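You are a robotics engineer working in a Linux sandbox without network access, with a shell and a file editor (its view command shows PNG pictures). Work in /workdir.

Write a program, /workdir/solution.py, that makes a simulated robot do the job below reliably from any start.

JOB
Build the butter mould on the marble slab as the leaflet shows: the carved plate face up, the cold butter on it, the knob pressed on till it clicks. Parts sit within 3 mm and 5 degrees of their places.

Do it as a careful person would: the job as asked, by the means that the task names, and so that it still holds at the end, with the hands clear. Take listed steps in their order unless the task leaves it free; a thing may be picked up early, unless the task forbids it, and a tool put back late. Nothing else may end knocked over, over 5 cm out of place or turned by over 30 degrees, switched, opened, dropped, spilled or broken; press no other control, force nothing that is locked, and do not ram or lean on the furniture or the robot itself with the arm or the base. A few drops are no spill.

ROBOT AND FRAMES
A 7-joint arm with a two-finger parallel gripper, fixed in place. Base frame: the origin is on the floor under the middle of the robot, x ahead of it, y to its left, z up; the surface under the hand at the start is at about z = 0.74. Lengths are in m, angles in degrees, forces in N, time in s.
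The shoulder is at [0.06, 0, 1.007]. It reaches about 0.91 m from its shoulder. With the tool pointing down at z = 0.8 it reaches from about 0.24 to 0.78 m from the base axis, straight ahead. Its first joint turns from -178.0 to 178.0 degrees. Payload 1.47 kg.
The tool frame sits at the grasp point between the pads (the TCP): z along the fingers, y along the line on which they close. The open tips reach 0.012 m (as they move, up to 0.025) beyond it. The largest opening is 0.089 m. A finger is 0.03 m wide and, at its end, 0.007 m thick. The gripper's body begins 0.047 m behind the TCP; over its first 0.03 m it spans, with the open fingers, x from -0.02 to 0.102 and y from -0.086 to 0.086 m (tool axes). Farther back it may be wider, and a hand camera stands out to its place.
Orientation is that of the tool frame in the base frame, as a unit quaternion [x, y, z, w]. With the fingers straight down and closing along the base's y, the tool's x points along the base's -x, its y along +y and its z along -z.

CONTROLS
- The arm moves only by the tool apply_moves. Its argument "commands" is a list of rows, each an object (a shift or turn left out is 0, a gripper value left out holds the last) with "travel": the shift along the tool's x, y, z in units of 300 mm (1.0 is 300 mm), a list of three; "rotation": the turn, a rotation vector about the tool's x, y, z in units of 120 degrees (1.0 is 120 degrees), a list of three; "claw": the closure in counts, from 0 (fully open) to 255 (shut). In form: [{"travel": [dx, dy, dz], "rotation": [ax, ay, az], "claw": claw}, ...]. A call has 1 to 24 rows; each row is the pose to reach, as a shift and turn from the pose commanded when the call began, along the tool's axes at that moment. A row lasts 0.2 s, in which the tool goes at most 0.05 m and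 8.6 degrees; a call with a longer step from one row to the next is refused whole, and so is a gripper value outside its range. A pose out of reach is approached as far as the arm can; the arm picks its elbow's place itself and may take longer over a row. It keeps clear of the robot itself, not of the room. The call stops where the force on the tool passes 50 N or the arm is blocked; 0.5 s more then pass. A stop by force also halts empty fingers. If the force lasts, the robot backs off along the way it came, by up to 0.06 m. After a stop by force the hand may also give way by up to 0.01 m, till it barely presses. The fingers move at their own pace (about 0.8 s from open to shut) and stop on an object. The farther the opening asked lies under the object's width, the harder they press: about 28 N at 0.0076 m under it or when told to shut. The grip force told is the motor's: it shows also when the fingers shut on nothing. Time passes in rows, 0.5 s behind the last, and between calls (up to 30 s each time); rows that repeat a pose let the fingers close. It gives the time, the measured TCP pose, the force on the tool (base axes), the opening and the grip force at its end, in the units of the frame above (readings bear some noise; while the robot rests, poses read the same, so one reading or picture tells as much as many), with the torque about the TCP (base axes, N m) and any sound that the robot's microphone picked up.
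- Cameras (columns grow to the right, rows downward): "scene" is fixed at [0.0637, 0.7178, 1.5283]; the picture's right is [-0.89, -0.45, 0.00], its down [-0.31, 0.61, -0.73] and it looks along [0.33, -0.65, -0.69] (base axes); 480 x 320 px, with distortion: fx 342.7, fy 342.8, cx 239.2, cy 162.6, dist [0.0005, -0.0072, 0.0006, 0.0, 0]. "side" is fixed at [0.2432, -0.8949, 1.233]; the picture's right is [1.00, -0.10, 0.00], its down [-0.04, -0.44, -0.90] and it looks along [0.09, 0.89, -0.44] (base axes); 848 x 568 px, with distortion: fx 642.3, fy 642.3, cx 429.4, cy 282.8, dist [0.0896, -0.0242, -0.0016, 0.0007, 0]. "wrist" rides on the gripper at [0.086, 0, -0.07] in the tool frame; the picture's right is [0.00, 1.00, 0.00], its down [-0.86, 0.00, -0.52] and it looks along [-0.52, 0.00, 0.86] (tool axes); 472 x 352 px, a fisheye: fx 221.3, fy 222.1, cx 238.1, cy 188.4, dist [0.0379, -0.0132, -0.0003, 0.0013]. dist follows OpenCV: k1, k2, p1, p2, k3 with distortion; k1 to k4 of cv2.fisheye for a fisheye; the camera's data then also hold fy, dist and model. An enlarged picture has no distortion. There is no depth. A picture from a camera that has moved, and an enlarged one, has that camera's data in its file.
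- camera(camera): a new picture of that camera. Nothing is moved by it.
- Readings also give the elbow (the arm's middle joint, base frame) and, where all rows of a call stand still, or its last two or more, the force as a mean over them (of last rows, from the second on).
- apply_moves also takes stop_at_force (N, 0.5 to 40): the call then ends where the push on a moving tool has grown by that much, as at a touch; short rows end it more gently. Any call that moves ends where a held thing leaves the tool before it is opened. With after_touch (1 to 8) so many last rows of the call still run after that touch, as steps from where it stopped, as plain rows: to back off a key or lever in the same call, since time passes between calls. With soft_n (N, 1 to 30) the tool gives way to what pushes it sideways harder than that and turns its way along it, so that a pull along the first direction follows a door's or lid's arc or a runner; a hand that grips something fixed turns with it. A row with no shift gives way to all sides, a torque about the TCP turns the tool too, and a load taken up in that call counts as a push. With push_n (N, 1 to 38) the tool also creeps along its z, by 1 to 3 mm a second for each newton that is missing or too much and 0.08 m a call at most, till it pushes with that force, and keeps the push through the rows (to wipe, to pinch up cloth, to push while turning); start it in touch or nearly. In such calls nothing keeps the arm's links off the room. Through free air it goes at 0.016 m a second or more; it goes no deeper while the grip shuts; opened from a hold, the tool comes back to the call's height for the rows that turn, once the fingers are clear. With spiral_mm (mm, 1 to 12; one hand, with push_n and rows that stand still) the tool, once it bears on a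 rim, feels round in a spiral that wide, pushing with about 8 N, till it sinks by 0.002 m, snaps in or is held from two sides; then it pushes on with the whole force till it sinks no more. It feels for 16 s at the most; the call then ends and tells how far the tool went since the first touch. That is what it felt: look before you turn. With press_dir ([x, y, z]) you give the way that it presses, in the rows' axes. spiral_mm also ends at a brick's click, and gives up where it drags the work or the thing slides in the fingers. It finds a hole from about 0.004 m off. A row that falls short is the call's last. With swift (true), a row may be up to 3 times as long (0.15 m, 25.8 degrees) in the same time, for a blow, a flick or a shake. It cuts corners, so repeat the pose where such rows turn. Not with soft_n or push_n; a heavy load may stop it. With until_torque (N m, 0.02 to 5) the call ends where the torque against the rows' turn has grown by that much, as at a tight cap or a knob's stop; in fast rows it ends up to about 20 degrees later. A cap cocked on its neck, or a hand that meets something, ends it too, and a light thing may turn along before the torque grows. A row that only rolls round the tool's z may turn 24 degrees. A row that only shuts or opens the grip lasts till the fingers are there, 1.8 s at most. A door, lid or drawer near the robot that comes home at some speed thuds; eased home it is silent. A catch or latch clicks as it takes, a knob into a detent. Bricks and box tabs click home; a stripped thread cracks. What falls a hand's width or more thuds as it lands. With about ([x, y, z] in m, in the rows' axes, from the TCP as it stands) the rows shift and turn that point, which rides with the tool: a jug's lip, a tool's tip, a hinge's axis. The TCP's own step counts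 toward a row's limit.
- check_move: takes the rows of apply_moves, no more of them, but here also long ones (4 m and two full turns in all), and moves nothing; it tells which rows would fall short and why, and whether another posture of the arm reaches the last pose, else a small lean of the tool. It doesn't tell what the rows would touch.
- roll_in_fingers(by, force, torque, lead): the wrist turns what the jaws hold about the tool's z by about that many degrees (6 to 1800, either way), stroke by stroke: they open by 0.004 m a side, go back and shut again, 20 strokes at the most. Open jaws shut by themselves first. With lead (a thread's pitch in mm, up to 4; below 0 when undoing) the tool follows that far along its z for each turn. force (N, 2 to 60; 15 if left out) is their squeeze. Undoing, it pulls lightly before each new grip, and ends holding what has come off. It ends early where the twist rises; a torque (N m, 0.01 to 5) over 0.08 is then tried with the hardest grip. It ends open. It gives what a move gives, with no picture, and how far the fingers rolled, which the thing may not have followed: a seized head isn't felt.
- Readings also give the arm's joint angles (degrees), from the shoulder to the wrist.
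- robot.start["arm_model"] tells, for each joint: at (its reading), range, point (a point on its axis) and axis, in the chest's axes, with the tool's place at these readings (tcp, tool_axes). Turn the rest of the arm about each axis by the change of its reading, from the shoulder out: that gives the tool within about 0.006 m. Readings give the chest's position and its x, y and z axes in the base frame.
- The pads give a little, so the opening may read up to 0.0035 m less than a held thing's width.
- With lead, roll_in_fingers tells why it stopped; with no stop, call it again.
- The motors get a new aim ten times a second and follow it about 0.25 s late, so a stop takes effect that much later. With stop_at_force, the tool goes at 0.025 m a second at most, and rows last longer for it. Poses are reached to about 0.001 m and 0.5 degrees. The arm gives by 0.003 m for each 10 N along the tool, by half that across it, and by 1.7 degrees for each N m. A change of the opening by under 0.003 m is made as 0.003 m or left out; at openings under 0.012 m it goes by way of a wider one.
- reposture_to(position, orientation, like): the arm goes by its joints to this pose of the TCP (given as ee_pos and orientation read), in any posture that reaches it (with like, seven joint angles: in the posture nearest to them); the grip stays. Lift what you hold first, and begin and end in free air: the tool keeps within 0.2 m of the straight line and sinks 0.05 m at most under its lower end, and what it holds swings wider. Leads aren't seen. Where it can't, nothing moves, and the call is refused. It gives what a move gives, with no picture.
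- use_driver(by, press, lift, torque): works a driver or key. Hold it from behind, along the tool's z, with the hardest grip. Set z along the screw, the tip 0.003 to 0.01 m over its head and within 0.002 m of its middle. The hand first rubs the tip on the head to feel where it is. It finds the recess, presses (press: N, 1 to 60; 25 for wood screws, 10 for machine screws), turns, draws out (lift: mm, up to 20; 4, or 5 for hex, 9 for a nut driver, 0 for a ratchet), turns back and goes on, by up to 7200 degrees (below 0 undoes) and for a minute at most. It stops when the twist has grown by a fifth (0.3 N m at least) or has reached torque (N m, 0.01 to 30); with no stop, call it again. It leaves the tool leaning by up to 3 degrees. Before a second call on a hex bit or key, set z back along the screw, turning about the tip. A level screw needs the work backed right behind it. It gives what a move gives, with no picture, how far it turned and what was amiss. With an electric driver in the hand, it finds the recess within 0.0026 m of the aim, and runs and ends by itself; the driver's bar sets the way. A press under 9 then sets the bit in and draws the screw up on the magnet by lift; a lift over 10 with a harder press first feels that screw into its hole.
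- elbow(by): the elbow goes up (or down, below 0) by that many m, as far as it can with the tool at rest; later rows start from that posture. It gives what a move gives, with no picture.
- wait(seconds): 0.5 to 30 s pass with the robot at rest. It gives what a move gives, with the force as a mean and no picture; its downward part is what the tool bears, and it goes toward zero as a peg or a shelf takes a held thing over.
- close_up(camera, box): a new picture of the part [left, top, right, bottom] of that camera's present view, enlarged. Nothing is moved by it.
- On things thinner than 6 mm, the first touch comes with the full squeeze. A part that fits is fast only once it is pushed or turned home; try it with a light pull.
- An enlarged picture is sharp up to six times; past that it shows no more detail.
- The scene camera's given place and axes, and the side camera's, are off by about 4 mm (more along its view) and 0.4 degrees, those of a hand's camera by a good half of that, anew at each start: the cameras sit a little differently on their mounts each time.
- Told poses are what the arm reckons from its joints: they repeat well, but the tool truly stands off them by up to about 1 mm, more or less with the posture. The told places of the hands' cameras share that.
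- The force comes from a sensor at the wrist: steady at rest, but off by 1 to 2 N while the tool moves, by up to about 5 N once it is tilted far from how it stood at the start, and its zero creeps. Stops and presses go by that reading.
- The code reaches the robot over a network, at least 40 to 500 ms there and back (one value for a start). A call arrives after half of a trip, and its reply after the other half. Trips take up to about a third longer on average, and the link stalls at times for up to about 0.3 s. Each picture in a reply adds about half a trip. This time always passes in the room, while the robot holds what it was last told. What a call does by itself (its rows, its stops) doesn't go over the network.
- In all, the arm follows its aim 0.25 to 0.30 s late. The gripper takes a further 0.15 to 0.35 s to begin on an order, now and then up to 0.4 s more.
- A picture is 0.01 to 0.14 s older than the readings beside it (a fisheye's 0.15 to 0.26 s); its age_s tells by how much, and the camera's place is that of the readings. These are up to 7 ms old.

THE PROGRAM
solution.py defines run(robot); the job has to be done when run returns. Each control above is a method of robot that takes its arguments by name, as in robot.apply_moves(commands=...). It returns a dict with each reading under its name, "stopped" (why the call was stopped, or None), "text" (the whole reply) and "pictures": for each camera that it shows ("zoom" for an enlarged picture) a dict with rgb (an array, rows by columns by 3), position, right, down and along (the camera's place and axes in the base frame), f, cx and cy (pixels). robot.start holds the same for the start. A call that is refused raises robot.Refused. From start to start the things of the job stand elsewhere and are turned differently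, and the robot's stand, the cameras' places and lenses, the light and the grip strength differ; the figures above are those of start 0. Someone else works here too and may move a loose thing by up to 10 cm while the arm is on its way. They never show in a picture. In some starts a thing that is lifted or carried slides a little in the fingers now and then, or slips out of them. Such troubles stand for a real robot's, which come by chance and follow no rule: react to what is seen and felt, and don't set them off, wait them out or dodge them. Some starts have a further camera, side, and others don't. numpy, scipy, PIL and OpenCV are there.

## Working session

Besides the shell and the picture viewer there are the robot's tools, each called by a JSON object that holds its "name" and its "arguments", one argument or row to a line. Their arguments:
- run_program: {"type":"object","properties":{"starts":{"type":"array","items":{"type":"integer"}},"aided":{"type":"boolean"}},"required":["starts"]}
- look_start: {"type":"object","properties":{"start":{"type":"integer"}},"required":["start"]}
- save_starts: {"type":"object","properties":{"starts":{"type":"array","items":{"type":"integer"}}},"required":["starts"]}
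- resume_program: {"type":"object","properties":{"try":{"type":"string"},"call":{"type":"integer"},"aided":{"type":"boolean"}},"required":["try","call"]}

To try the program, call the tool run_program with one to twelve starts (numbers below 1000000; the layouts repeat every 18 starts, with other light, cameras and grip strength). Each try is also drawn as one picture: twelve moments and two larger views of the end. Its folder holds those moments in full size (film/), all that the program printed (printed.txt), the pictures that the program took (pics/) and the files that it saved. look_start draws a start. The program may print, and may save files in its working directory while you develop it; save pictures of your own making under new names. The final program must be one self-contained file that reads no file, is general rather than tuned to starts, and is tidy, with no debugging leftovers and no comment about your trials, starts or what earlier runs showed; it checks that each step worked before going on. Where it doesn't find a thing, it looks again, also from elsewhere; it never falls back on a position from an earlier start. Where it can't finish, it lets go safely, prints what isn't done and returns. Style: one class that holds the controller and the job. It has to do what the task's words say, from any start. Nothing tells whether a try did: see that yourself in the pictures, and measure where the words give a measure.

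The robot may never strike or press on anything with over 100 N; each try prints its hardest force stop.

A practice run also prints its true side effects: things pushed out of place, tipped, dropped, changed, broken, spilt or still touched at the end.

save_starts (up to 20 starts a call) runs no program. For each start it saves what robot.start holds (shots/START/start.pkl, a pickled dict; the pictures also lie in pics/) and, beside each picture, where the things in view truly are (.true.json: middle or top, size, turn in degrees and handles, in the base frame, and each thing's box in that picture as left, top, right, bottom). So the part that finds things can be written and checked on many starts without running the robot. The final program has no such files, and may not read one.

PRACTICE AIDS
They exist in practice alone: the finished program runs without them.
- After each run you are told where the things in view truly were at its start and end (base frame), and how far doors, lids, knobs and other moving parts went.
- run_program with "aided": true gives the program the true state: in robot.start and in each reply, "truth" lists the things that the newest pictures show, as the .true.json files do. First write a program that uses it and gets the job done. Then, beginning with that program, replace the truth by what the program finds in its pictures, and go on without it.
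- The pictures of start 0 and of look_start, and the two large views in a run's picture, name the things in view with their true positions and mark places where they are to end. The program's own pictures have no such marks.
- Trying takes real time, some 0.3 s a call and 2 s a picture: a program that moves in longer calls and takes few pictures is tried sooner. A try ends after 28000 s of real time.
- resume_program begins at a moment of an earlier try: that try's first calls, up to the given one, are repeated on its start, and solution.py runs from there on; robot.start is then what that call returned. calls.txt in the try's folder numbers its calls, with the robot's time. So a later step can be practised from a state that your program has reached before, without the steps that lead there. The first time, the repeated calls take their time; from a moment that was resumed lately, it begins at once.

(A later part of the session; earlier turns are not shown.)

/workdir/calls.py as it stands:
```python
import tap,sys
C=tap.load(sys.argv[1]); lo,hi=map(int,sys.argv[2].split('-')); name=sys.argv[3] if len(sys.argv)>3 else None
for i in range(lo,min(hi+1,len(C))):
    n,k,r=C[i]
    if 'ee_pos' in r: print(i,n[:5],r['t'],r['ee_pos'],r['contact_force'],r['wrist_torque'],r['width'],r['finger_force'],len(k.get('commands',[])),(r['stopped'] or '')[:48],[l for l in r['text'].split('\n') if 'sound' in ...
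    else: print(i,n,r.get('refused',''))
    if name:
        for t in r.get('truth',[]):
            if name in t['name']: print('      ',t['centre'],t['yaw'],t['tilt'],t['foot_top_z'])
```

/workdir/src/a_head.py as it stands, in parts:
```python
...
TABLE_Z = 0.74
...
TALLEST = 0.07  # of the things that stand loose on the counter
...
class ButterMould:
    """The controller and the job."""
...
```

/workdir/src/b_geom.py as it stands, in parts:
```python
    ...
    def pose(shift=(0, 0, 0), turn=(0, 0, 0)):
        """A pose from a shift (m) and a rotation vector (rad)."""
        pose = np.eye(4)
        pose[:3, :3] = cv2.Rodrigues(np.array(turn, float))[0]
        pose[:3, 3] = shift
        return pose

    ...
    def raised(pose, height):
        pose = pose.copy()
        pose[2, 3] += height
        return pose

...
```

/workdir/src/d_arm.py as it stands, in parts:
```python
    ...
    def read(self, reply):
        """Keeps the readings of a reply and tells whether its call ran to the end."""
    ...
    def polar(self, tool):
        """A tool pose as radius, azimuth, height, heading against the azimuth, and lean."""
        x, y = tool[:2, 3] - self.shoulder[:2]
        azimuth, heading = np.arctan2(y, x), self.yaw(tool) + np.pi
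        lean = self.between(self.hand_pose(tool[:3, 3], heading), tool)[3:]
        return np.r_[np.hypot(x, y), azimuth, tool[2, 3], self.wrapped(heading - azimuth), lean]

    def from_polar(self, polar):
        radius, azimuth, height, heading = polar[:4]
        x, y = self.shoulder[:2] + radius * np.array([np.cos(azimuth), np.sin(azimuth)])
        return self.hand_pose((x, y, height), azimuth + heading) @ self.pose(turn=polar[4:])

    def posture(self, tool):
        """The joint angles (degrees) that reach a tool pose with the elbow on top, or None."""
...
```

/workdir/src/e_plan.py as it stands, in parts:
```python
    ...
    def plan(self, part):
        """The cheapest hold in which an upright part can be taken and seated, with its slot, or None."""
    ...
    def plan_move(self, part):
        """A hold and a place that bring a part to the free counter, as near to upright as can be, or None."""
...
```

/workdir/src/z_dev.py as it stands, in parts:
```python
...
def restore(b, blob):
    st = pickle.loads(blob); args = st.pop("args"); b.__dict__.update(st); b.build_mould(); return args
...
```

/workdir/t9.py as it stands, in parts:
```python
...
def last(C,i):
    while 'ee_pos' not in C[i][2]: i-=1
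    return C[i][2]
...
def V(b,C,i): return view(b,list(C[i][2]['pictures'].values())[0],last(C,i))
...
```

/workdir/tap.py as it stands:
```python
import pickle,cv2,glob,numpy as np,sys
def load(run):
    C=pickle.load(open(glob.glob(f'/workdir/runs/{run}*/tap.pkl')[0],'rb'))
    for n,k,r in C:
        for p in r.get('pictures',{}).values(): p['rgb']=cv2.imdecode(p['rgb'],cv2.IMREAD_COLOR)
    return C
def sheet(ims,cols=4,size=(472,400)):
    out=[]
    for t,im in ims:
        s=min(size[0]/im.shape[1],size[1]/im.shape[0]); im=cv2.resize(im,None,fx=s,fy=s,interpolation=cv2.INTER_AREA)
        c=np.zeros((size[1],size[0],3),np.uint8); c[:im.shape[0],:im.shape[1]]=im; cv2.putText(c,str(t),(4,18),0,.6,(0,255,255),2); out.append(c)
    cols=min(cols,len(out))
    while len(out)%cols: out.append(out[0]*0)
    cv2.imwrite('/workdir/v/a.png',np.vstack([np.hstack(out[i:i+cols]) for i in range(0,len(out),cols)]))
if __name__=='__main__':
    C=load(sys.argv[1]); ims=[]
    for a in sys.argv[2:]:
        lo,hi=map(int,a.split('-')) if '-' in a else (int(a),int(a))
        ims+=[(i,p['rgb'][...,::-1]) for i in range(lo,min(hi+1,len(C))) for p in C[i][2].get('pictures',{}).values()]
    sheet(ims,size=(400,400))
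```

View /workdir/v/a.png

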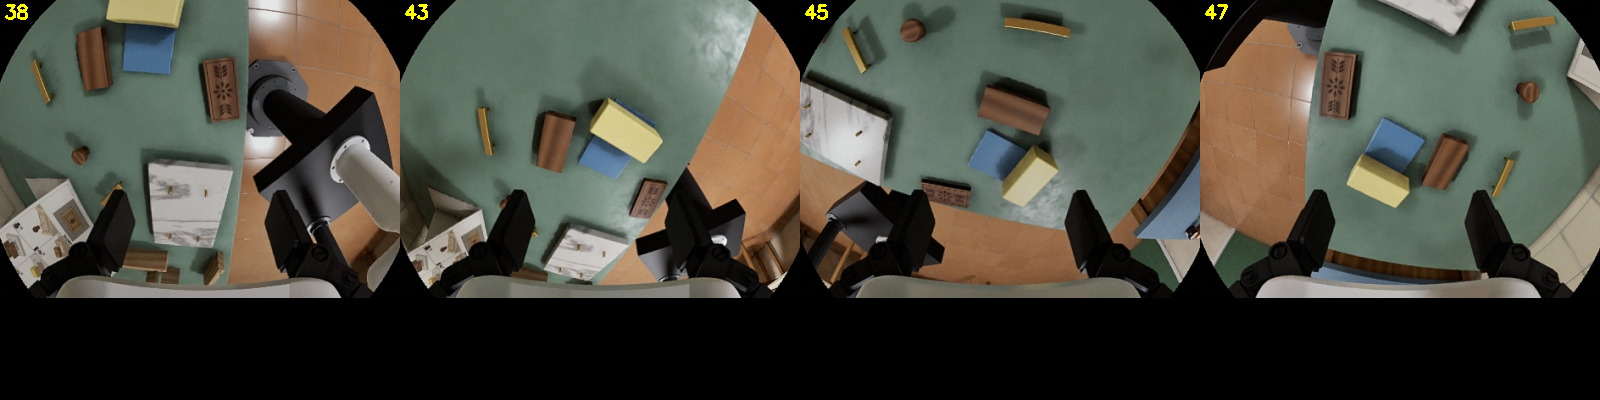

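```bash
cd /workdir; cat > t20.py <<'E'
from t9 import *
C=tap.load('029_start55')
for i in (0,3,10,36,38,43):
    print(i,[(t['name'],t['centre'],t['yaw'],t['size']) for t in C[i][2].get('truth',[]) if 'butter' in t['name']])
print(open('runs/029_start55/log.txt').readlines()[1])
TT=pickle.load(open('truth.pkl','rb'))
for i in range(18):
    print(i,[(t['name'],t['centre'],t['yaw'],t['size']) for t in TT[i] if 'butter' in t['name']])
E
python3 t20.py
```

```text
0 [('cold butter', [0.553, 0.098, 0.767], -150.0, [0.099, 0.047, 0.042])]
3 [('cold butter', [0.553, 0.098, 0.767], -150.0, [0.099, 0.047, 0.042])]
10 [('cold butter', [0.553, 0.098, 0.767], -150.0, [0.099, 0.047, 0.042])]
36 [('cold butter', [0.553, 0.098, 0.767], -150.0, [0.099, 0.047, 0.042]), ('butter tile', [0.53, 0.124, 0.743], -57.0, [0.13, 0.08, 0.006])]
38 [('cold butter', [0.553, 0.098, 0.767], -150.0, [0.099, 0.047, 0.042]), ('butter tile', [0.53, 0.124, 0.743], -57.0, [0.13, 0.08, 0.006])]
43 [('cold butter', [0.553, 0.098, 0.767], -150.0, [0.099, 0.047, 0.042]), ('butter tile', [0.53, 0.124, 0.743], -57.0, [0.13, 0.08, 0.006])]
  16 elbow [63.6, 25.8, 37.4, 72.8, -3.1, 87.2, -93.5] None

0 [('cold butter', [0.342, -0.404, 0.765], 58.0, [0.099, 0.047, 0.042]), ('butter tile', [0.335, -0.319, 0.743], -86.0, [0.13, 0.08, 0.006])]
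1 [('cold butter', [0.553, 0.098, 0.767], -150.0, [0.099, 0.047, 0.042]), ('butter tile', [0.53, 0.124, 0.743], -57.0, [0.13, 0.08, 0.006])]
2 [('cold butter', [0.411, -0.55, 0.766], 46.0, [0.099, 0.047, 0.042]), ('butter tile', [0.426, -0.478, 0.743], -87.0, [0.13, 0.08, 0.006])]
3 [('cold butter', [0.669, -0.318, 0.761], 86.0, [0.099, 0.047, 0.042]), ('butter tile', [0.358, -0.404, 0.743], -93.0, [0.13, 0.08, 0.006])]
4 [('cold butter', [0.3, -0.355, 0.765], 92.0, [0.099, 0.047, 0.042]), ('butter tile', [0.352, -0.315, 0.743], -86.0, [0.13, 0.08, 0.006])]
5 [('cold butter', [0.351, -0.453, 0.761], 88.0, [0.099, 0.047, 0.042]), ('butter tile', [0.452, -0.441, 0.743], -81.0, [0.13, 0.08, 0.006])]
6 [('cold butter', [0.35, -0.38, 0.766], 173.0, [0.099, 0.047, 0.042]), ('butter tile', [0.403, -0.369, 0.743], -103.0, [0.13, 0.08, 0.006])]
7 [('cold butter', [0.305, -0.349, 0.766], 68.0, [0.099, 0.047, 0.042]), ('butter tile', [0.359, -0.282, 0.743], -94.0, [0.13, 0.08, 0.006])]
8 [('cold butter', [0.305, -0.169, 0.761], -90.0, [0.099, 0.047, 0.042]), ('butter tile', [0.39, -0.37, 0.743], -90.0, [0.13, 0.08, 0.006])]
9 [('cold butter', [0.315, -0.285, 0.765], -175.0, [0.099, 0.047, 0.042]), ('butter tile', [0.389, -0.3, 0.743], -89.0, [0.13, 0.08, 0.006])]
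10 [('cold butter', [0.421, -0.127, 0.761], 121.0, [0.099, 0.047, 0.042]), ('butter tile', [0.44, -0.42, 0.743], -90.0, [0.13, 0.08, 0.006])]
11 [('cold butter', [0.487, -0.533, 0.761], 14.0, [0.099, 0.047, 0.042]), ('butter tile', [0.39, -0.42, 0.743], -90.0, [0.13, 0.08, 0.006])]
12 [('cold butter', [0.27, -0.331, 0.764], -63.0, [0.099, 0.047, 0.042]), ('butter tile', [0.34, -0.27, 0.743], -90.0, [0.13, 0.08, 0.006])]
13 [('cold butter', [0.447, -0.282, 0.767], -12.0, [0.099, 0.047, 0.042]), ('butter tile', [0.492, -0.271, 0.743], -87.0, [0.13, 0.08, 0.006])]
14 [('cold butter', [0.291, -0.382, 0.767], -108.0, [0.099, 0.047, 0.042]), ('butter tile', [0.343, -0.361, 0.743], -118.0, [0.13, 0.08, 0.006])]
15 [('cold butter', [0.396, -0.327, 0.766], -116.0, [0.099, 0.047, 0.042]), ('butter tile', [0.364, -0.391, 0.743], -109.0, [0.13, 0.08, 0.006])]
16 [('cold butter', [0.368, -0.307, 0.766], -135.0, [0.099, 0.047, 0.042]), ('butter tile', [0.418, -0.315, 0.743], -82.0, [0.13, 0.08, 0.006])]
17 [('cold butter', [0.344, -0.422, 0.767], 149.0, [0.099, 0.047, 0.042]), ('butter tile', [0.388, -0.406, 0.743], -80.0, [0.13, 0.08, 0.006])]
```

```bash
cd /workdir; grep -v "review \|elbow\|stopped" runs/029_start59/log.txt | cut -c1-150 | head -150
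```

```text
  34 calibrated 4 [-1.79 -2.65 4.95 0.03 0.29 -0.05] [548.81 1.06 740.10 -0.01 0.01 69.23]
  34 survey leaflet:0.89@0.870,-0.106 butter:0.93@0.350,-0.454 rest:0.91@0.559,-0.411 block:0.91@0.755,-0.377 end:0.91@0.589,0.194 side:0.90@0.430,0.2
  34 PLAN plate 0.234 [0.00 0.00 25.12 180.00 0.00 0.00] 0.068 0 0
  40 refit plate 0.954 [-0.32 -0.15 1.31 -0.01 -0.00 0.06]
  42 refit plate 0.956 [0.27 0.38 0.19 -0.01 0.10 0.01]
  46 grip 50.2 13.3
  47 held 0.938 [-0.09 0.17 -0.94 0.01 0.11 0.00]
  51 held 0.923 [-0.11 0.35 -0.03 0.02 0.23 0.17]
  51 mould 0.922 [0.37 -0.17 0.27 -0.01 0.05 0.01]
  54 lowered -2.5 0.13 -0.147 [0.3, 0.1, 0.4]
  58 mould 0.891 [-0.14 0.23 -0.36 0.01 0.04 0.04]
  58 inspect plate 0.938 [-0.01 -0.12 -0.00 0.01 0.01 -0.14]
  58 BUILT plate 0.246 -0.00387 False
  58 PLAN butter 0.134 [-0.00 -0.00 43.52 0.00 180.00 0.00] 0.065 0 0
  64 refit butter 0.92 [-0.12 0.06 -0.20 0.58 -0.61 0.24]
  66 refit butter 0.92 [0.16 -0.02 -0.32 -0.02 -0.11 -0.04]
  70 grip 44.5 6.8
  71 held 0.874 [-0.96 0.65 0.78 -0.02 0.87 -0.04]
  76 held 0.93 [-0.10 -0.10 -4.94 -0.04 -0.29 0.09]
  76 mould 0.896 [-0.15 -0.29 -0.03 0.00 -0.04 0.03]
  78 lowered -2.5 0.325 0.949 [0.1, 0.1, 0.0]
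  82 mould 0.885 [-0.10 0.04 0.11 0.00 -0.04 -0.01]
  82 inspect butter 0.94 [0.96 0.02 0.01 0.01 -0.01 -0.25]
  82 BUILT butter 1.07 0.00945 False
  82 PLAN side 0.0467 [-0.00 -0.00 72.19 0.00 180.00 0.00] 0.036 0 0
  87 refit side 0.942 [0.17 -0.65 0.49 -0.01 -0.06 0.04]
  89 refit side 0.944 [-0.17 0.23 0.06 -0.04 -0.01 0.02]
  93 grip 17.9 13.6
  94 held 0.926 [0.28 1.10 -0.18 -0.10 0.08 0.07]
  98 held 0.936 [-0.23 -0.21 -0.04 0.18 -0.11 0.03]
  98 mould 0.921 [0.02 -0.28 -0.07 0.07 0.02 -0.14]
 101 lowered 8 0.665 7.84 [-0.1, -0.1, -1.4]
 105 mould 0.896 [0.26 0.40 -0.26 0.05 0.01 0.07]
 105 inspect side 0.932 [-0.40 -0.07 -0.40 -0.15 -0.18 -0.34]
 105 BUILT side 0.605 -0.402 False
 105 PLAN side 0.174 [0.00 0.00 72.19 180.00 0.00 0.00] 0.036 1 0
 110 refit side 0.953 [0.22 -0.25 0.42 0.05 0.07 -0.01]
 112 refit side 0.945 [0.28 0.20 0.08 0.04 0.02 0.05]
 116 grip 17.9 14.1
 117 held 0.922 [0.43 0.03 0.12 0.03 -0.12 0.06]
 119 INTERRUPTED the side slipped out of the fingers
 138   member plate 215 0.779 1.36 0.756
 138 locate side 0.24/-72 0.40/2 0.30/-54 0.87/291 0.87/288 0.88/292 0.88/293 0.55/72 0.64/145 0.58/81 0.64/147
 146 located side 0.935 588 [432.21 176.22 749.12] [-0.00 1.00 -0.00]
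 146 locate plate 0.91/48 0.52/22 0.58/19 0.43/11 0.65/30 0.49/22 0.56/34 0.49/15 0.47/14
 156 located plate 0.314 336 [585.23 49.67 797.73] [0.09 0.98 0.15]
 164 locate plate 0.80/75 0.55/35 0.63/47 0.59/37 0.69/66 0.57/35 0.61/30 0.57/42 0.53/35
 172 locate plate 0.85/90 0.58/38 0.48/23 0.56/34 0.50/26 0.48/21 0.61/46 0.51/26 0.55/27
 180 located plate 0.875 188 [548.45 1.71 773.91] [0.02 -0.01 1.00]
 180 MOVE side 7.4 [-0.00 0.00 82.20 180.00 0.00 0.00] 0.036 [0.00 0.00 1.00] [445.00 -245.00]
 183 refit side 0.935 [-0.66 0.11 -0.72 -0.01 0.65 0.04]
 185 refit side 0.935 [-0.45 -0.45 -0.09 -0.07 0.14 -0.06]
 189 grip 17.9 28.1
 190 held 0.891 [-0.07 0.94 -0.17 -0.02 0.02 -0.03]
 195 held 0.926 [0.38 -0.79 0.80 0.14 -0.41 0.03]
 197 put down [0.41 -0.10 0.63 -0.15 -0.08 -0.34] [-0.1, 0.4, -1.1]
 200 refit side 0.941 [0.22 -0.39 0.15 0.05 0.02 -0.20]
 200 MOVE butter 0.167 [-0.00 0.00 31.25 0.00 180.00 0.00] 0.065 [0.00 0.00 1.00] [445.00 350.00]
 204 refit butter 0.928 [0.16 0.24 -0.16 -0.05 -0.19 0.15]
 206 refit butter 0.79 [1.37 -0.05 1.01 0.11 -1.79 0.45]
 210 grip 44.8 6
 211 held 0.85 [-2.60 0.53 0.73 -0.05 1.09 -0.04]
 216 held 0.89 [1.06 1.06 -0.18 -0.10 0.35 0.22]
 218 put down [-0.05 -0.10 1.45 0.04 -0.04 0.29] [0.1, 0.5, -1.5]
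 221 refit butter 0.936 [0.66 -0.77 0.24 0.10 -0.17 0.14]
 221 PLAN plate 0.000689 [0.00 0.00 25.12 180.00 0.00 0.00] 0.068 0 0
 227 refit plate 0.825 [2.21 -1.50 0.69 1.22 -2.06 -0.24]
 229 refit plate 0.848 [-0.31 0.31 -0.85 -0.03 0.58 -0.10]
 233 grip 50.2 13.2
 234 held 0.918 [-2.31 0.73 -4.59 -0.04 3.03 -0.03]
 238 held 0.909 [0.27 -0.11 0.09 -0.14 -0.04 0.18]
 238 mould 0.902 [0.34 0.21 0.05 -0.02 0.06 0.04]
 241 lowered -2.5 0.481 -0.543 [0.3, 0.3, 0.7]
 243 lowered -2.5 0.544 -0.741 [0.0, 0.2, 0.9]
 245 lowered -2.5 0.283 -0.64 [0.2, 0.5, 0.8]
 249 mould 0.884 [-0.21 -0.24 -0.29 0.00 0.02 0.09]
 249 inspect plate 0.945 [0.06 0.04 -0.10 -0.00 0.01 0.09]
 249 BUILT plate 0.118 -0.1 False
 249 PLAN butter 0.0151 [0.00 0.00 43.52 180.00 0.00 0.00] 0.065 0 0
 254 refit butter 0.938 [0.26 -0.14 0.03 -0.12 0.28 -0.03]
 256 refit butter 0.934 [0.03 0.29 -0.14 0.02 0.15 0.01]
 260 grip 44.5 7
 261 held 0.891 [0.93 1.59 0.60 0.01 -0.60 0.02]
 266 held 0.901 [-1.39 -0.68 -6.43 0.02 0.35 -0.06]
 266 mould 0.925 [0.00 0.29 0.04 -0.01 -0.00 0.07]
 268 lowered -2.5 0.489 1.05 [0.0, 0.7, -1.2]
 272 mould 0.897 [-0.16 -0.22 0.04 0.00 0.03 -0.03]
 272 inspect butter 0.913 [-0.97 -0.48 0.07 -0.01 0.01 -0.04]
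 272 BUILT butter 0.99 0.0657 False
 272 PLAN side 0.00942 [0.00 0.00 72.19 180.00 0.00 0.00] 0.036 0 0
 277 refit side 0.946 [0.19 0.06 0.01 0.05 -0.01 -0.00]
 279 refit side 0.945 [-0.18 0.04 -0.41 0.03 -0.03 -0.01]
 283 grip 17.9 13.9
 284 held 0.915 [0.51 0.36 0.52 0.13 -0.03 -0.03]
 289 held 0.913 [-0.71 0.57 -0.35 0.08 0.50 -0.54]
 289 mould 0.89 [0.14 0.38 0.13 0.00 0.00 -0.43]
 292 lowered 8.5 0.245 8.78 [0.1, 0.5, -0.8]
 296 mould 0.895 [0.14 -0.40 -0.32 -0.03 -0.00 0.34]
 296 inspect side 0.919 [0.01 -0.13 -0.44 -0.16 0.14 0.34]
 296 BUILT side 0.676 -0.444 False
 296 MOVE side 60.1 [0.00 12.69 33.00 90.00 -0.00 -0.00] 0.084 [0.00 1.00 0.00] [428.50 448.58]
 299 refit side 0.941 [-0.29 -0.21 -0.14 0.01 -0.02 -0.08]
 301 refit side 0.21 [-2.42 0.00 -0.20 -0.00 -3.20 0.00]
 301 INTERRUPTED the side is not where it was
 321   member plate 156 0.82 1.53 0.182
 321 locate side 0.19/-135 0.41/11 0.40/6 0.87/293 0.89/304 0.89/304 0.67/131 0.74/212 0.89/306 0.57/84 0.59/107
 329 located side 0.946 632 [461.66 225.30 749.29] [-0.00 1.00 0.00]
 329 locate plate 0.70/13 0.48/36 0.48/16 0.47/12 0.51/15 0.59/26 0.42/8 0.55/31 0.52/15
 337 located plate 0.322 492 [294.00 45.68 790.73] [0.98 0.01 0.22]
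 348 locate plate 0.83/83 0.38/-3 0.53/31 0.46/15 0.67/62 0.37/-8 0.51/39 0.67/66 0.46/25
 358 locate plate 0.84/89 0.56/31 0.68/55 0.58/40 0.53/33 0.51/28 0.49/28 0.61/51 0.60/53
 367 locate plate 0.74/34 0.64/50 0.64/45 0.57/33 0.65/54 0.62/44 0.59/39 0.59/41 0.53/33
 375 located plate 0.826 193 [549.09 1.74 777.41] [0.06 0.09 0.99]
 375 MOVE side 7.48 [-0.00 0.00 82.20 180.00 0.00 0.00] 0.036 [0.00 0.00 1.00] [445.00 -245.00]
 379 refit side 0.942 [-0.52 -0.11 -0.67 0.09 0.31 -0.02]
 381 refit side 0.94 [0.24 -0.07 -0.20 -0.09 0.12 0.01]
 385 grip 17.9 27.7
 386 held 0.903 [0.21 0.87 -0.02 -0.02 -0.35 -0.07]
 391 held 0.927 [0.20 -0.44 1.02 0.19 -0.29 0.10]
 393 put down [0.04 0.17 0.80 0.32 -0.09 -0.06] [-0.1, 0.9, -1.4]
 396 refit side 0.939 [0.22 -0.60 -0.06 0.06 0.02 -0.06]
 396 MOVE butter 0.167 [-0.00 0.00 31.25 0.00 180.00 0.00] 0.065 [0.00 0.00 1.00] [445.00 385.00]
 400 refit butter 0.933 [0.11 0.39 -0.35 0.15 -0.21 0.23]
 402 refit butter 0.933 [0.17 -0.33 0.21 -0.00 -0.12 -0.03]
 406 grip 44.8 5.8
 407 held 0.859 [0.15 0.38 1.04 -0.03 -0.71 -0.01]
 412 held 0.892 [0.40 0.77 0.20 -0.11 0.50 0.21]
 414 put down [-0.07 -0.67 1.99 0.00 0.00 -0.05] [0.0, 0.9, -1.7]
 417 refit butter 0.932 [0.65 -0.62 0.18 0.08 -0.18 -0.23]
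 417 PLAN plate 0.00188 [0.00 0.00 25.12 180.00 0.00 0.00] 0.068 0 0
 423 refit plate 0.879 [0.25 -1.33 -7.35 -5.51 5.85 1.84]
 425 refit plate 0.781 [1.48 0.04 0.34 0.18 0.64 0.06]
 429 grip 50.2 13.3
 430 held 0.922 [-2.87 0.94 -0.52 0.05 -2.47 0.09]
 434 held 0.929 [-0.42 -0.28 -0.41 0.05 0.28 0.10]
 434 mould 0.904 [0.31 0.13 -0.27 0.00 0.02 0.00]
 437 lowered -1.5 0.42 -0.223 [-0.2, 1.1, 0.1]
 441 mould 0.905 [-0.15 -0.02 0.03 0.01 0.03 0.10]
 441 inspect plate 0.939 [0.02 -0.29 -0.13 0.00 -0.04 -0.01]
 441 BUILT plate 0.299 -0.132 False
 441 PLAN butter 0.00971 [-0.00 -0.00 43.52 0.00 180.00 0.00] 0.065 0 0
 447 refit butter 0.938 [-0.10 0.29 0.45 0.03 0.09 0.04]
 449 refit butter 0.932 [-0.13 -0.15 -0.32 -0.05 -0.20 -0.03]
 453 grip 44.5 6.9
 454 held 0.884 [-1.68 0.83 0.31 -0.04 0.69 -0.00]
 459 held 0.897 [-0.21 -0.64 0.20 -0.03 -0.23 0.04]
 459 mould 0.887 [-0.12 -0.31 -0.00 0.01 -0.03 0.01]
 461 lowered -2.5 0.722 1.24 [-0.1, 1.5, -1.9]
 465 mould 0.896 [0.20 0.32 -0.02 -0.00 -0.04 -0.05]
 465 inspect butter 0.937 [1.01 -0.71 -0.04 0.01 -0.01 0.29]
```

```bash
cd /workdir; grep -v "review \|elbow\|stopped" runs/029_start59/log.txt | cut -c1-150 | tail -n +151 | awk 'NR<75 || /route|PLAN|MOVE/' | head -120; python3 calls.py 029_start59 297-302 side | cut -c1-170
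```

```text
 465 BUILT butter 1.13 -0.0351 False
 465 PLAN side 0.00897 [0.00 0.00 72.19 180.00 0.00 0.00] 0.036 0 0
 471 refit side 0.942 [-0.09 0.05 0.42 0.05 0.03 0.01]
 473 refit side 0.938 [-0.30 0.15 -0.09 0.04 0.01 -0.03]
 477 grip 17.9 13.5
 478 held 0.919 [0.47 0.14 0.11 0.05 -0.23 -0.01]
 483 held 0.932 [-0.56 0.87 -0.92 0.03 0.55 -0.05]
 483 mould 0.906 [0.13 0.08 0.05 0.05 0.00 -0.07]
 486 lowered 7.5 0.472 7.49 [-0.2, 1.5, -1.3]
 490 mould 0.888 [-0.14 -0.29 0.04 0.03 0.02 0.01]
 490 inspect side 0.926 [0.02 -0.31 -0.39 -0.06 0.11 0.12]
 490 BUILT side 0.508 -0.394 False
 490 MOVE side 63.6 [0.00 12.69 33.00 90.00 -0.00 -0.00] 0.084 [0.00 1.00 0.00] [428.50 448.58]
 493 refit side 0.943 [-0.00 -0.36 -0.10 0.01 -0.02 -0.06]
 495 refit side 0.945 [0.07 0.08 0.15 -0.00 0.02 -0.01]
 499 grip 66.1 27.5
 500 held 0.899 [0.22 -0.62 -0.07 0.00 0.00 -0.34]
 504 held 0.943 [0.18 0.45 -0.02 -0.00 0.01 -0.08]
 506 put down [0.21 -0.07 -0.38 -0.20 -0.20 -0.12] [-0.3, 1.3, -1.1]
 509 refit side 0.939 [-0.73 -0.21 0.14 -0.01 -0.20 -0.10]
 509 MOVE side 38.8 [-17.46 17.46 33.00 84.92 35.18 35.18] 0.084 [-1.00 0.00 0.00] [461.50 448.58]
 510 no route [0.40 0.40 0.84]
 510 INTERRUPTED the way to the side is not free
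 521 MOVE side 38.8 [-17.46 17.46 33.00 84.92 35.18 35.18] 0.084 [-1.00 0.00 0.00] [461.50 448.58]
 522 no route [0.40 0.40 0.84]
 522 INTERRUPTED the way to the side is not free
 532 MOVE side 38.8 [-17.46 17.46 33.00 84.92 35.18 35.18] 0.084 [-1.00 0.00 0.00] [461.50 448.58]
 533 no route [0.40 0.40 0.84]
 533 INTERRUPTED the way to the side is not free
 542 MOVE side 38.8 [-17.46 17.46 33.00 84.92 35.18 35.18] 0.084 [-1.00 0.00 0.00] [461.50 448.58]
 543 no route [0.40 0.40 0.84]
 543 INTERRUPTED the way to the side is not free
 552 MOVE side 38.8 [-17.46 17.46 33.00 84.92 35.18 35.18] 0.084 [-1.00 0.00 0.00] [461.50 448.58]
 553 no route [0.40 0.40 0.84]
 553 INTERRUPTED the way to the side is not free
 562 MOVE side 38.8 [-17.46 17.46 33.00 84.92 35.18 35.18] 0.084 [-1.00 0.00 0.00] [461.50 448.58]
 563 no route [0.40 0.40 0.84]
 563 INTERRUPTED the way to the side is not free
 572 MOVE side 38.8 [-17.46 17.46 33.00 84.92 35.18 35.18] 0.084 [-1.00 0.00 0.00] [461.50 448.58]
 573 no route [0.40 0.40 0.84]
 573 INTERRUPTED the way to the side is not free
 582 MOVE side 38.8 [-17.46 17.46 33.00 84.92 35.18 35.18] 0.084 [-1.00 0.00 0.00] [461.50 448.58]
 583 no route [0.40 0.40 0.84]
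 583 INTERRUPTED the way to the side is not free
 592 MOVE side 38.8 [-17.46 17.46 33.00 84.92 35.18 35.18] 0.084 [-1.00 0.00 0.00] [461.50 448.58]
 593 no route [0.40 0.40 0.84]
 593 INTERRUPTED the way to the side is not free
 602 MOVE side 38.8 [-17.46 17.46 33.00 84.92 35.18 35.18] 0.084 [-1.00 0.00 0.00] [461.50 448.58]
 603 no route [0.40 0.40 0.84]
 603 INTERRUPTED the way to the side is not free
 612 MOVE side 38.8 [-17.46 17.46 33.00 84.92 35.18 35.18] 0.084 [-1.00 0.00 0.00] [461.50 448.58]
 616 refit side 0.945 [-0.93 -0.10 0.05 -0.00 0.01 -0.01]
 618 refit side 0.937 [0.49 0.10 -0.15 0.01 0.01 -0.02]
 622 grip 66.1 21.4
 623 held 0.885 [0.03 0.62 -0.01 -0.04 0.06 0.23]
 629 held 0.918 [1.67 -1.47 0.97 0.03 -0.10 -0.15]
 631 put down [0.95 -0.16 0.12 0.03 -0.02 -0.25] [0.1, 1.8, 0.2]
 634 refit side 0.927 [0.09 -0.29 0.24 -0.10 0.02 -0.02]
 634 MOVE side 7.64 [-16.60 0.00 61.75 0.00 150.00 0.00] 0.036 [0.00 0.00 1.00] [445.00 420.00]
 635 no route [0.41 0.36 0.88]
 635 INTERRUPTED the way to the side is not free
 645 MOVE side 7.64 [-16.60 0.00 61.75 0.00 150.00 0.00] 0.036 [0.00 0.00 1.00] [445.00 420.00]
 649 refit side 0.931 [0.68 0.78 -0.05 0.10 -0.18 0.12]
 651 refit side 0.934 [0.14 0.16 -0.16 -0.02 -0.07 0.04]
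 655 grip 17.9 28
 656 held 0.915 [-1.06 -0.38 -0.32 0.22 0.37 0.20]
 661 held 0.899 [1.97 -0.27 0.83 -0.07 -1.30 -0.07]
 663 put down [0.61 -0.14 3.02 0.15 -0.18 -0.20] [0.1, 1.8, -0.5]
 666 refit side 0.945 [-0.19 -0.06 0.02 0.04 -0.16 0.02]
 666 PLAN side 0.0488 [-0.00 -0.00 72.19 0.00 180.00 0.00] 0.036 1 0
 671 refit side 0.942 [0.07 -0.06 -0.14 0.03 -0.00 -0.05]
 673 refit side 0.937 [-0.05 -0.03 -0.22 0.06 -0.03 0.01]
 677 grip 17.9 13.7
 678 held 0.885 [-0.08 -1.39 -0.57 0.16 0.28 -0.11]
 698 PLAN side 0.0106 [0.00 0.00 72.19 180.00 0.00 0.00] 0.036 1 0
 731 PLAN side 0.0141 [0.00 0.00 72.19 180.00 0.00 0.00] 0.036 1 0
 755 PLAN end 0.00693 [-0.00 -0.00 72.12 0.00 180.00 0.00] 0.032 1 0
 778 PLAN end 0.0138 [0.00 0.00 72.12 180.00 0.00 0.00] 0.032 0 180
 802 PLAN staple 0.0113 [-0.00 -0.00 37.12 0.00 180.00 0.00] 0.032 1 0
 828 PLAN staple 0.0817 [0.00 0.00 37.12 180.00 0.00 0.00] 0.032 0 180
 856 PLAN block 3.19 [-9.77 0.00 40.79 175.73 0.00 38.96] 0.068 0 0
 859 no route [0.74 -0.38 0.84]
 868 PLAN block 3.19 [-9.77 0.00 40.79 175.73 0.00 38.96] 0.068 0 0
 871 no route [0.74 -0.38 0.84]
 888 PLAN block 3.19 [-9.77 0.00 40.79 175.73 0.00 38.96] 0.068 0 0
 891 no route [0.74 -0.38 0.84]
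 909 PLAN block 3.19 [-9.77 0.00 40.79 175.73 0.00 38.96] 0.068 0 0
 912 no route [0.74 -0.38 0.84]
 930 PLAN block 3.19 [-9.77 0.00 40.79 175.73 0.00 38.96] 0.068 0 0
 933 no route [0.74 -0.38 0.84]
 951 PLAN block 3.19 [-9.77 0.00 40.79 175.73 0.00 38.96] 0.068 0 0
 954 no route [0.74 -0.38 0.84]
 972 PLAN block 3.19 [-9.77 0.00 40.79 175.73 0.00 38.96] 0.068 0 0
 975 no route [0.74 -0.38 0.84]
 993 PLAN block 3.19 [-9.77 0.00 40.79 175.73 0.00 38.96] 0.068 0 0
 996 no route [0.74 -0.38 0.84]
1014 PLAN block 3.19 [-9.77 0.00 40.79 175.73 0.00 38.96] 0.068 0 0
1017 no route [0.74 -0.38 0.84]
1035 PLAN block 3.19 [-9.77 0.00 40.79 175.73 0.00 38.96] 0.068 0 0
1038 no route [0.74 -0.38 0.84]
1056 PLAN block 3.19 [-9.77 0.00 40.79 175.73 0.00 38.96] 0.068 0 0
1059 no route [0.74 -0.38 0.84]
1077 PLAN block 3.19 [-9.77 0.00 40.79 175.73 0.00 38.96] 0.068 0 0
1080 no route [0.74 -0.38 0.84]
1098 PLAN block 3.19 [-9.77 0.00 40.79 175.73 0.00 38.96] 0.068 0 0
1101 no route [0.74 -0.38 0.84]
1119 PLAN block 3.19 [-9.77 0.00 40.79 175.73 0.00 38.96] 0.068 0 0
1122 no route [0.74 -0.38 0.84]
1140 PLAN block 3.19 [-9.77 0.00 40.79 175.73 0.00 38.96] 0.068 0 0
1143 no route [0.74 -0.38 0.84]
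1161 PLAN block 3.19 [-9.77 0.00 40.79 175.73 0.00 38.96] 0.068 0 0
1164 no route [0.74 -0.38 0.84]
1181 PLAN block 3.19 [-9.77 0.00 40.79 175.73 0.00 38.96] 0.068 0 0
1184 no route [0.74 -0.38 0.84]
1202 PLAN block 3.19 [-9.77 0.00 40.79 175.73 0.00 38.96] 0.068 0 0
1205 no route [0.74 -0.38 0.84]
1223 PLAN block 3.19 [-9.77 0.00 40.79 175.73 0.00 38.96] 0.068 0 0
1226 no route [0.74 -0.38 0.84]
1244 PLAN block 3.19 [-9.77 0.00 40.79 175.73 0.00 38.96] 0.068 0 0
1247 no route [0.74 -0.38 0.84]
297 apply 584.9 [0.5164, 0.0133, 0.8833] [0.2, 1.0, 0.4] [-0.14, 0.02, -0.01] 0.084 0.1 2  []
       [0.517, 0.015, 0.797] 70.0 0 [0.764, 0.83]
       [0.433, 0.177, 0.749] 19.0 90 [0.74, 0.758]
298 apply 588.2 [0.4325, 0.1767, 0.8396] [-0.1, 0.7, 0.6] [-0.1, -0.02, 0.0] 0.084 0.1 12  []
       [0.517, 0.015, 0.797] 70.0 0 [0.764, 0.83]
       [0.433, 0.177, 0.749] 19.0 90 [0.74, 0.758]
299 close_up 
       [0.517, 0.015, 0.797] 70.0 0 [0.764, 0.83]
       [0.433, 0.177, 0.749] 19.0 90 [0.74, 0.758]
300 apply 591.8 [0.4323, 0.1762, 0.7894] [0.3, 0.8, 0.6] [-0.11, 0.03, 0.0] 0.084 0.0 5  []
       [0.517, 0.015, 0.797] 70.0 0 [0.764, 0.83]
       [0.462, 0.226, 0.749] 20.0 90 [0.74, 0.758]
301 close_up 
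       [0.517, 0.015, 0.797] 70.0 0 [0.764, 0.83]
       [0.462, 0.226, 0.749] 20.0 90 [0.74, 0.758]
302 apply 594.0 [0.4322, 0.1762, 0.7896] [0.3, 0.7, 0.5] [-0.1, 0.04, 0.0] 0.0889 0.0 2  []
       [0.517, 0.015, 0.797] 70.0 0 [0.764, 0.83]
       [0.462, 0.226, 0.749] 20.0 90 [0.74, 0.758]
```

```bash
cd /workdir; cat > t21.py <<'E'
from t9 import *
def load(run):
    C=tap.load(run); S=pickle.load(open(glob.glob(f'/workdir/runs/{run}*/states.pkl')[0],'rb'))
    b=ButterMould(SimpleNamespace(start=C[0][2],Refused=KeyError))
    return C,S,b
def at(b,S,call,name):
    return restore(b,[s for s in S if s[0]==call and s[1]==name][0][2])
def views(b,C,idx):
    keep=b.tool,b.opening; out=[V(b,C,i) for i in idx]; b.tool,b.opening=keep; return out
if __name__=='__main__':
    np.set_printoptions(precision=2,suppress=True,linewidth=170)
    C,S,b=load('029_start59')
    for call,kind,cur in ((509,'side',510),(634,'side',635),(856,'block',859)):
        at(b,S,call,'advance'); part=[t for t in b.things if t.kind==kind][0]
        hold=(b.plan(part) or b.plan_move(part)).hold
        b.read(last(C,cur)); b.aim=b.tool
        hover=b.raised(part.pose@hold.before,.01); target=b.raised(hover,max(0,TABLE_Z+TALLEST+.03-hover[2,3]))
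        s,g=b.polar(b.tool),b.polar(target); print(call,s,g,b.posture(b.tool),b.posture(target))
        ways=sorted(b.ways(s,g),key=lambda o:o[0]); print(len(ways))
        w=ways[0][1]
        for p in w[::3]: print('  ',p,b.posture(b.from_polar(p)))
E
python3 t21.py
```

```text
509 [ 0.57  0.83  0.8  -0.31  0.    0.    0.  ] [ 0.53  0.86  0.84 -0.34 -0.    0.78 -0.  ] [ 47.53  30.27   0.   104.22  -0.04  45.24  17.76] [  47.95   12.18    0.    131.7  -119.54   14.62  133.42]
40
   [ 0.57  0.83  0.84 -0.31  0.    0.    0.  ] [ 47.53  26.78   0.   103.14  -0.04  49.79  17.76]
   [ 0.57  0.83  0.84 -0.31  0.    0.    0.  ] [ 47.53  26.84   0.   103.02  -0.02  49.95  17.75]
   [ 0.57  0.83  0.84 -0.31  0.    0.    0.  ] [ 47.52  26.9    0.   102.9   -0.01  50.1   17.74]
   [ 0.57  0.83  0.84 -0.31  0.    0.    0.  ] [ 47.61  26.51   0.   103.51  -0.    49.95  17.81]
   [ 0.56  0.84  0.84 -0.32  0.    0.    0.  ] [ 47.87  25.2    0.   105.56  -0.    49.21  18.08]
   [ 0.55  0.84  0.84 -0.32  0.    0.    0.  ] [ 48.14  23.92   0.   107.57  -0.    48.49  18.34]
   [ 0.54  0.84  0.84 -0.32  0.    0.    0.  ] [ 48.4   22.64   0.   109.53  -0.    47.8   18.6 ]
   [ 0.54  0.85  0.84 -0.33  0.    0.    0.  ] [ 48.66  21.37   0.   111.47  -0.    47.13  18.86]
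   [ 0.53  0.85  0.84 -0.33  0.    0.    0.  ] [ 48.92  19.97   0.   113.31  -0.    46.7   19.13]
   [ 0.53  0.86  0.84 -0.34 -0.    0.2  -0.  ] [ 49.87  14.18   0.   124.8   -7.52  30.66  26.19]
   [ 0.53  0.86  0.84 -0.34 -0.    0.49 -0.  ] None
   [ 0.53  0.86  0.85 -0.34 -0.    0.78 -0.  ] [  47.79   11.43    0.    131.93 -118.05   14.3   131.75]
634 [ 0.58  0.74  0.89 -1.26  0.   -0.79 -0.  ] [0.5  0.8  0.88 0.25 0.   1.05 0.  ] [27.45 46.61  0.   68.77 36.9  92.49 49.67] [  42.78    1.08    0.    143.27  145.88   27.36 -157.8 ]
40
   [ 0.58  0.74  0.94 -1.26  0.   -0.79 -0.  ] [27.04 43.89  0.   64.47 37.12 98.32 53.61]
   [ 0.58  0.74  0.92 -1.26  0.   -0.49 -0.  ] [32.51 34.88  0.   77.71 25.16 82.13 55.79]
   [ 0.58  0.74  0.88 -1.26  0.   -0.2  -0.  ] [38.54 29.63  0.   90.57 11.7  64.43 63.09]
   [ 0.58  0.73  0.88 -1.22  0.    0.    0.  ] [42.04 25.75  0.   96.92 -0.   57.31 70.16]
   [ 0.57  0.72  0.88 -1.11  0.    0.    0.  ] [41.18 23.73  0.   99.98 -0.   56.26 63.53]
   [ 0.56  0.7   0.88 -0.99  0.    0.    0.  ] [ 40.33  21.47   0.   103.37  -0.    55.15  56.9 ]
   [ 0.54  0.69  0.9  -0.88  0.    0.    0.  ] [ 39.52  17.55   0.   105.9   -0.    56.54  50.27]
   [ 0.53  0.68  0.9  -0.76  0.    0.    0.  ] [ 38.78  14.23   0.   109.75  -0.    56.01  43.62]
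   [ 0.51  0.67  0.9  -0.65  0.    0.    0.  ] [ 38.21  11.08   0.   114.01  -0.    54.89  36.97]
   [ 0.49  0.66  0.9  -0.53  0.    0.    0.  ] [ 37.88   8.33   0.   118.21  -0.    53.46  30.31]
   [ 0.48  0.66  0.88 -0.41  0.    0.    0.  ] [ 37.9    7.47   0.   122.81  -0.    49.71  23.63]
   [ 0.47  0.67  0.88 -0.3   0.    0.    0.  ] [ 38.34   5.83   0.   124.91  -0.    49.25  16.94]
   [ 0.46  0.68  0.88 -0.18  0.    0.    0.  ] [ 39.24   5.25   0.   125.64  -0.    49.09  10.25]
   [ 0.47  0.71  0.88 -0.06  0.    0.    0.  ] [ 40.59   5.8    0.   124.95  -0.    49.24   3.54]
   [0.48 0.74 0.88 0.06 0.   0.   0.  ] [ 42.32   7.38   0.   122.93  -0.    49.68  -3.17]
   [0.49 0.77 0.88 0.17 0.   0.   0.  ] [ 44.32   9.69   0.   119.91  -0.    50.39  -9.89]
   [0.5  0.8  0.89 0.25 0.   0.13 0.  ] [ 45.11   6.5    0.   124.74   2.91  41.54 -17.03]
   [0.5  0.8  0.95 0.25 0.   0.52 0.  ] [ 45.28  -7.46   0.   140.35  22.71  19.33 -34.43]
   [0.5  0.8  0.94 0.25 0.   0.92 0.  ] None
856 [ 0.63 -0.47  0.98 -1.41 -0.    0.   -0.  ] [ 0.77 -0.51  0.84  0.54 -0.    0.44 -0.  ] [-26.66  32.41   0.    70.72  -0.05  76.99  80.85] [-32.16  56.96   0.    59.24  19.67  44.31 -45.91]
40
   [ 0.63 -0.47  0.98 -1.41 -0.    0.   -0.  ] [-26.66  32.41   0.    70.72  -0.05  76.99  80.85]
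   [ 0.63 -0.47  0.98 -1.41 -0.    0.   -0.  ] [-26.67  32.35   0.    70.83  -0.03  76.89  80.84]
   [ 0.63 -0.47  0.98 -1.41 -0.    0.   -0.  ] [-26.68  32.28   0.    70.94  -0.01  76.78  80.82]
   [ 0.64 -0.47  0.98 -1.3   0.    0.    0.  ] [-26.83  34.76   0.    67.05  -0.    78.16  74.37]
   [ 0.67 -0.48  0.93 -0.97  0.    0.    0.  ] [-27.28  43.18   0.    60.24  -0.    76.56  55.31]
   [ 0.69 -0.49  0.89 -0.65  0.    0.    0.  ] [-27.8   52.51   0.    51.69  -0.    75.74  37.29]
   [ 0.71 -0.5   0.85 -0.37  0.    0.    0.  ] [-28.37  64.77   0.    36.47  -0.    78.73  20.98]
   [ 0.73 -0.51  0.84 -0.12  0.    0.    0.  ] None
   [ 0.75 -0.51  0.84  0.08  0.    0.    0.  ] None
   [ 0.76 -0.52  0.84  0.24  0.    0.    0.  ] None
   [ 0.76 -0.52  0.84  0.36  0.    0.    0.  ] None
   [ 0.77 -0.52  0.84  0.44  0.    0.    0.  ] None
   [ 0.77 -0.51  0.84  0.51  0.    0.    0.  ] None
   [ 0.77 -0.51  0.85  0.54 -0.    0.05 -0.  ] None
   [ 0.77 -0.51  0.85  0.54 -0.    0.22 -0.  ] None
   [ 0.77 -0.51  0.85  0.54 -0.    0.38 -0.  ] [-32.04  58.99   0.    53.12  15.55  50.45 -42.1 ]
```

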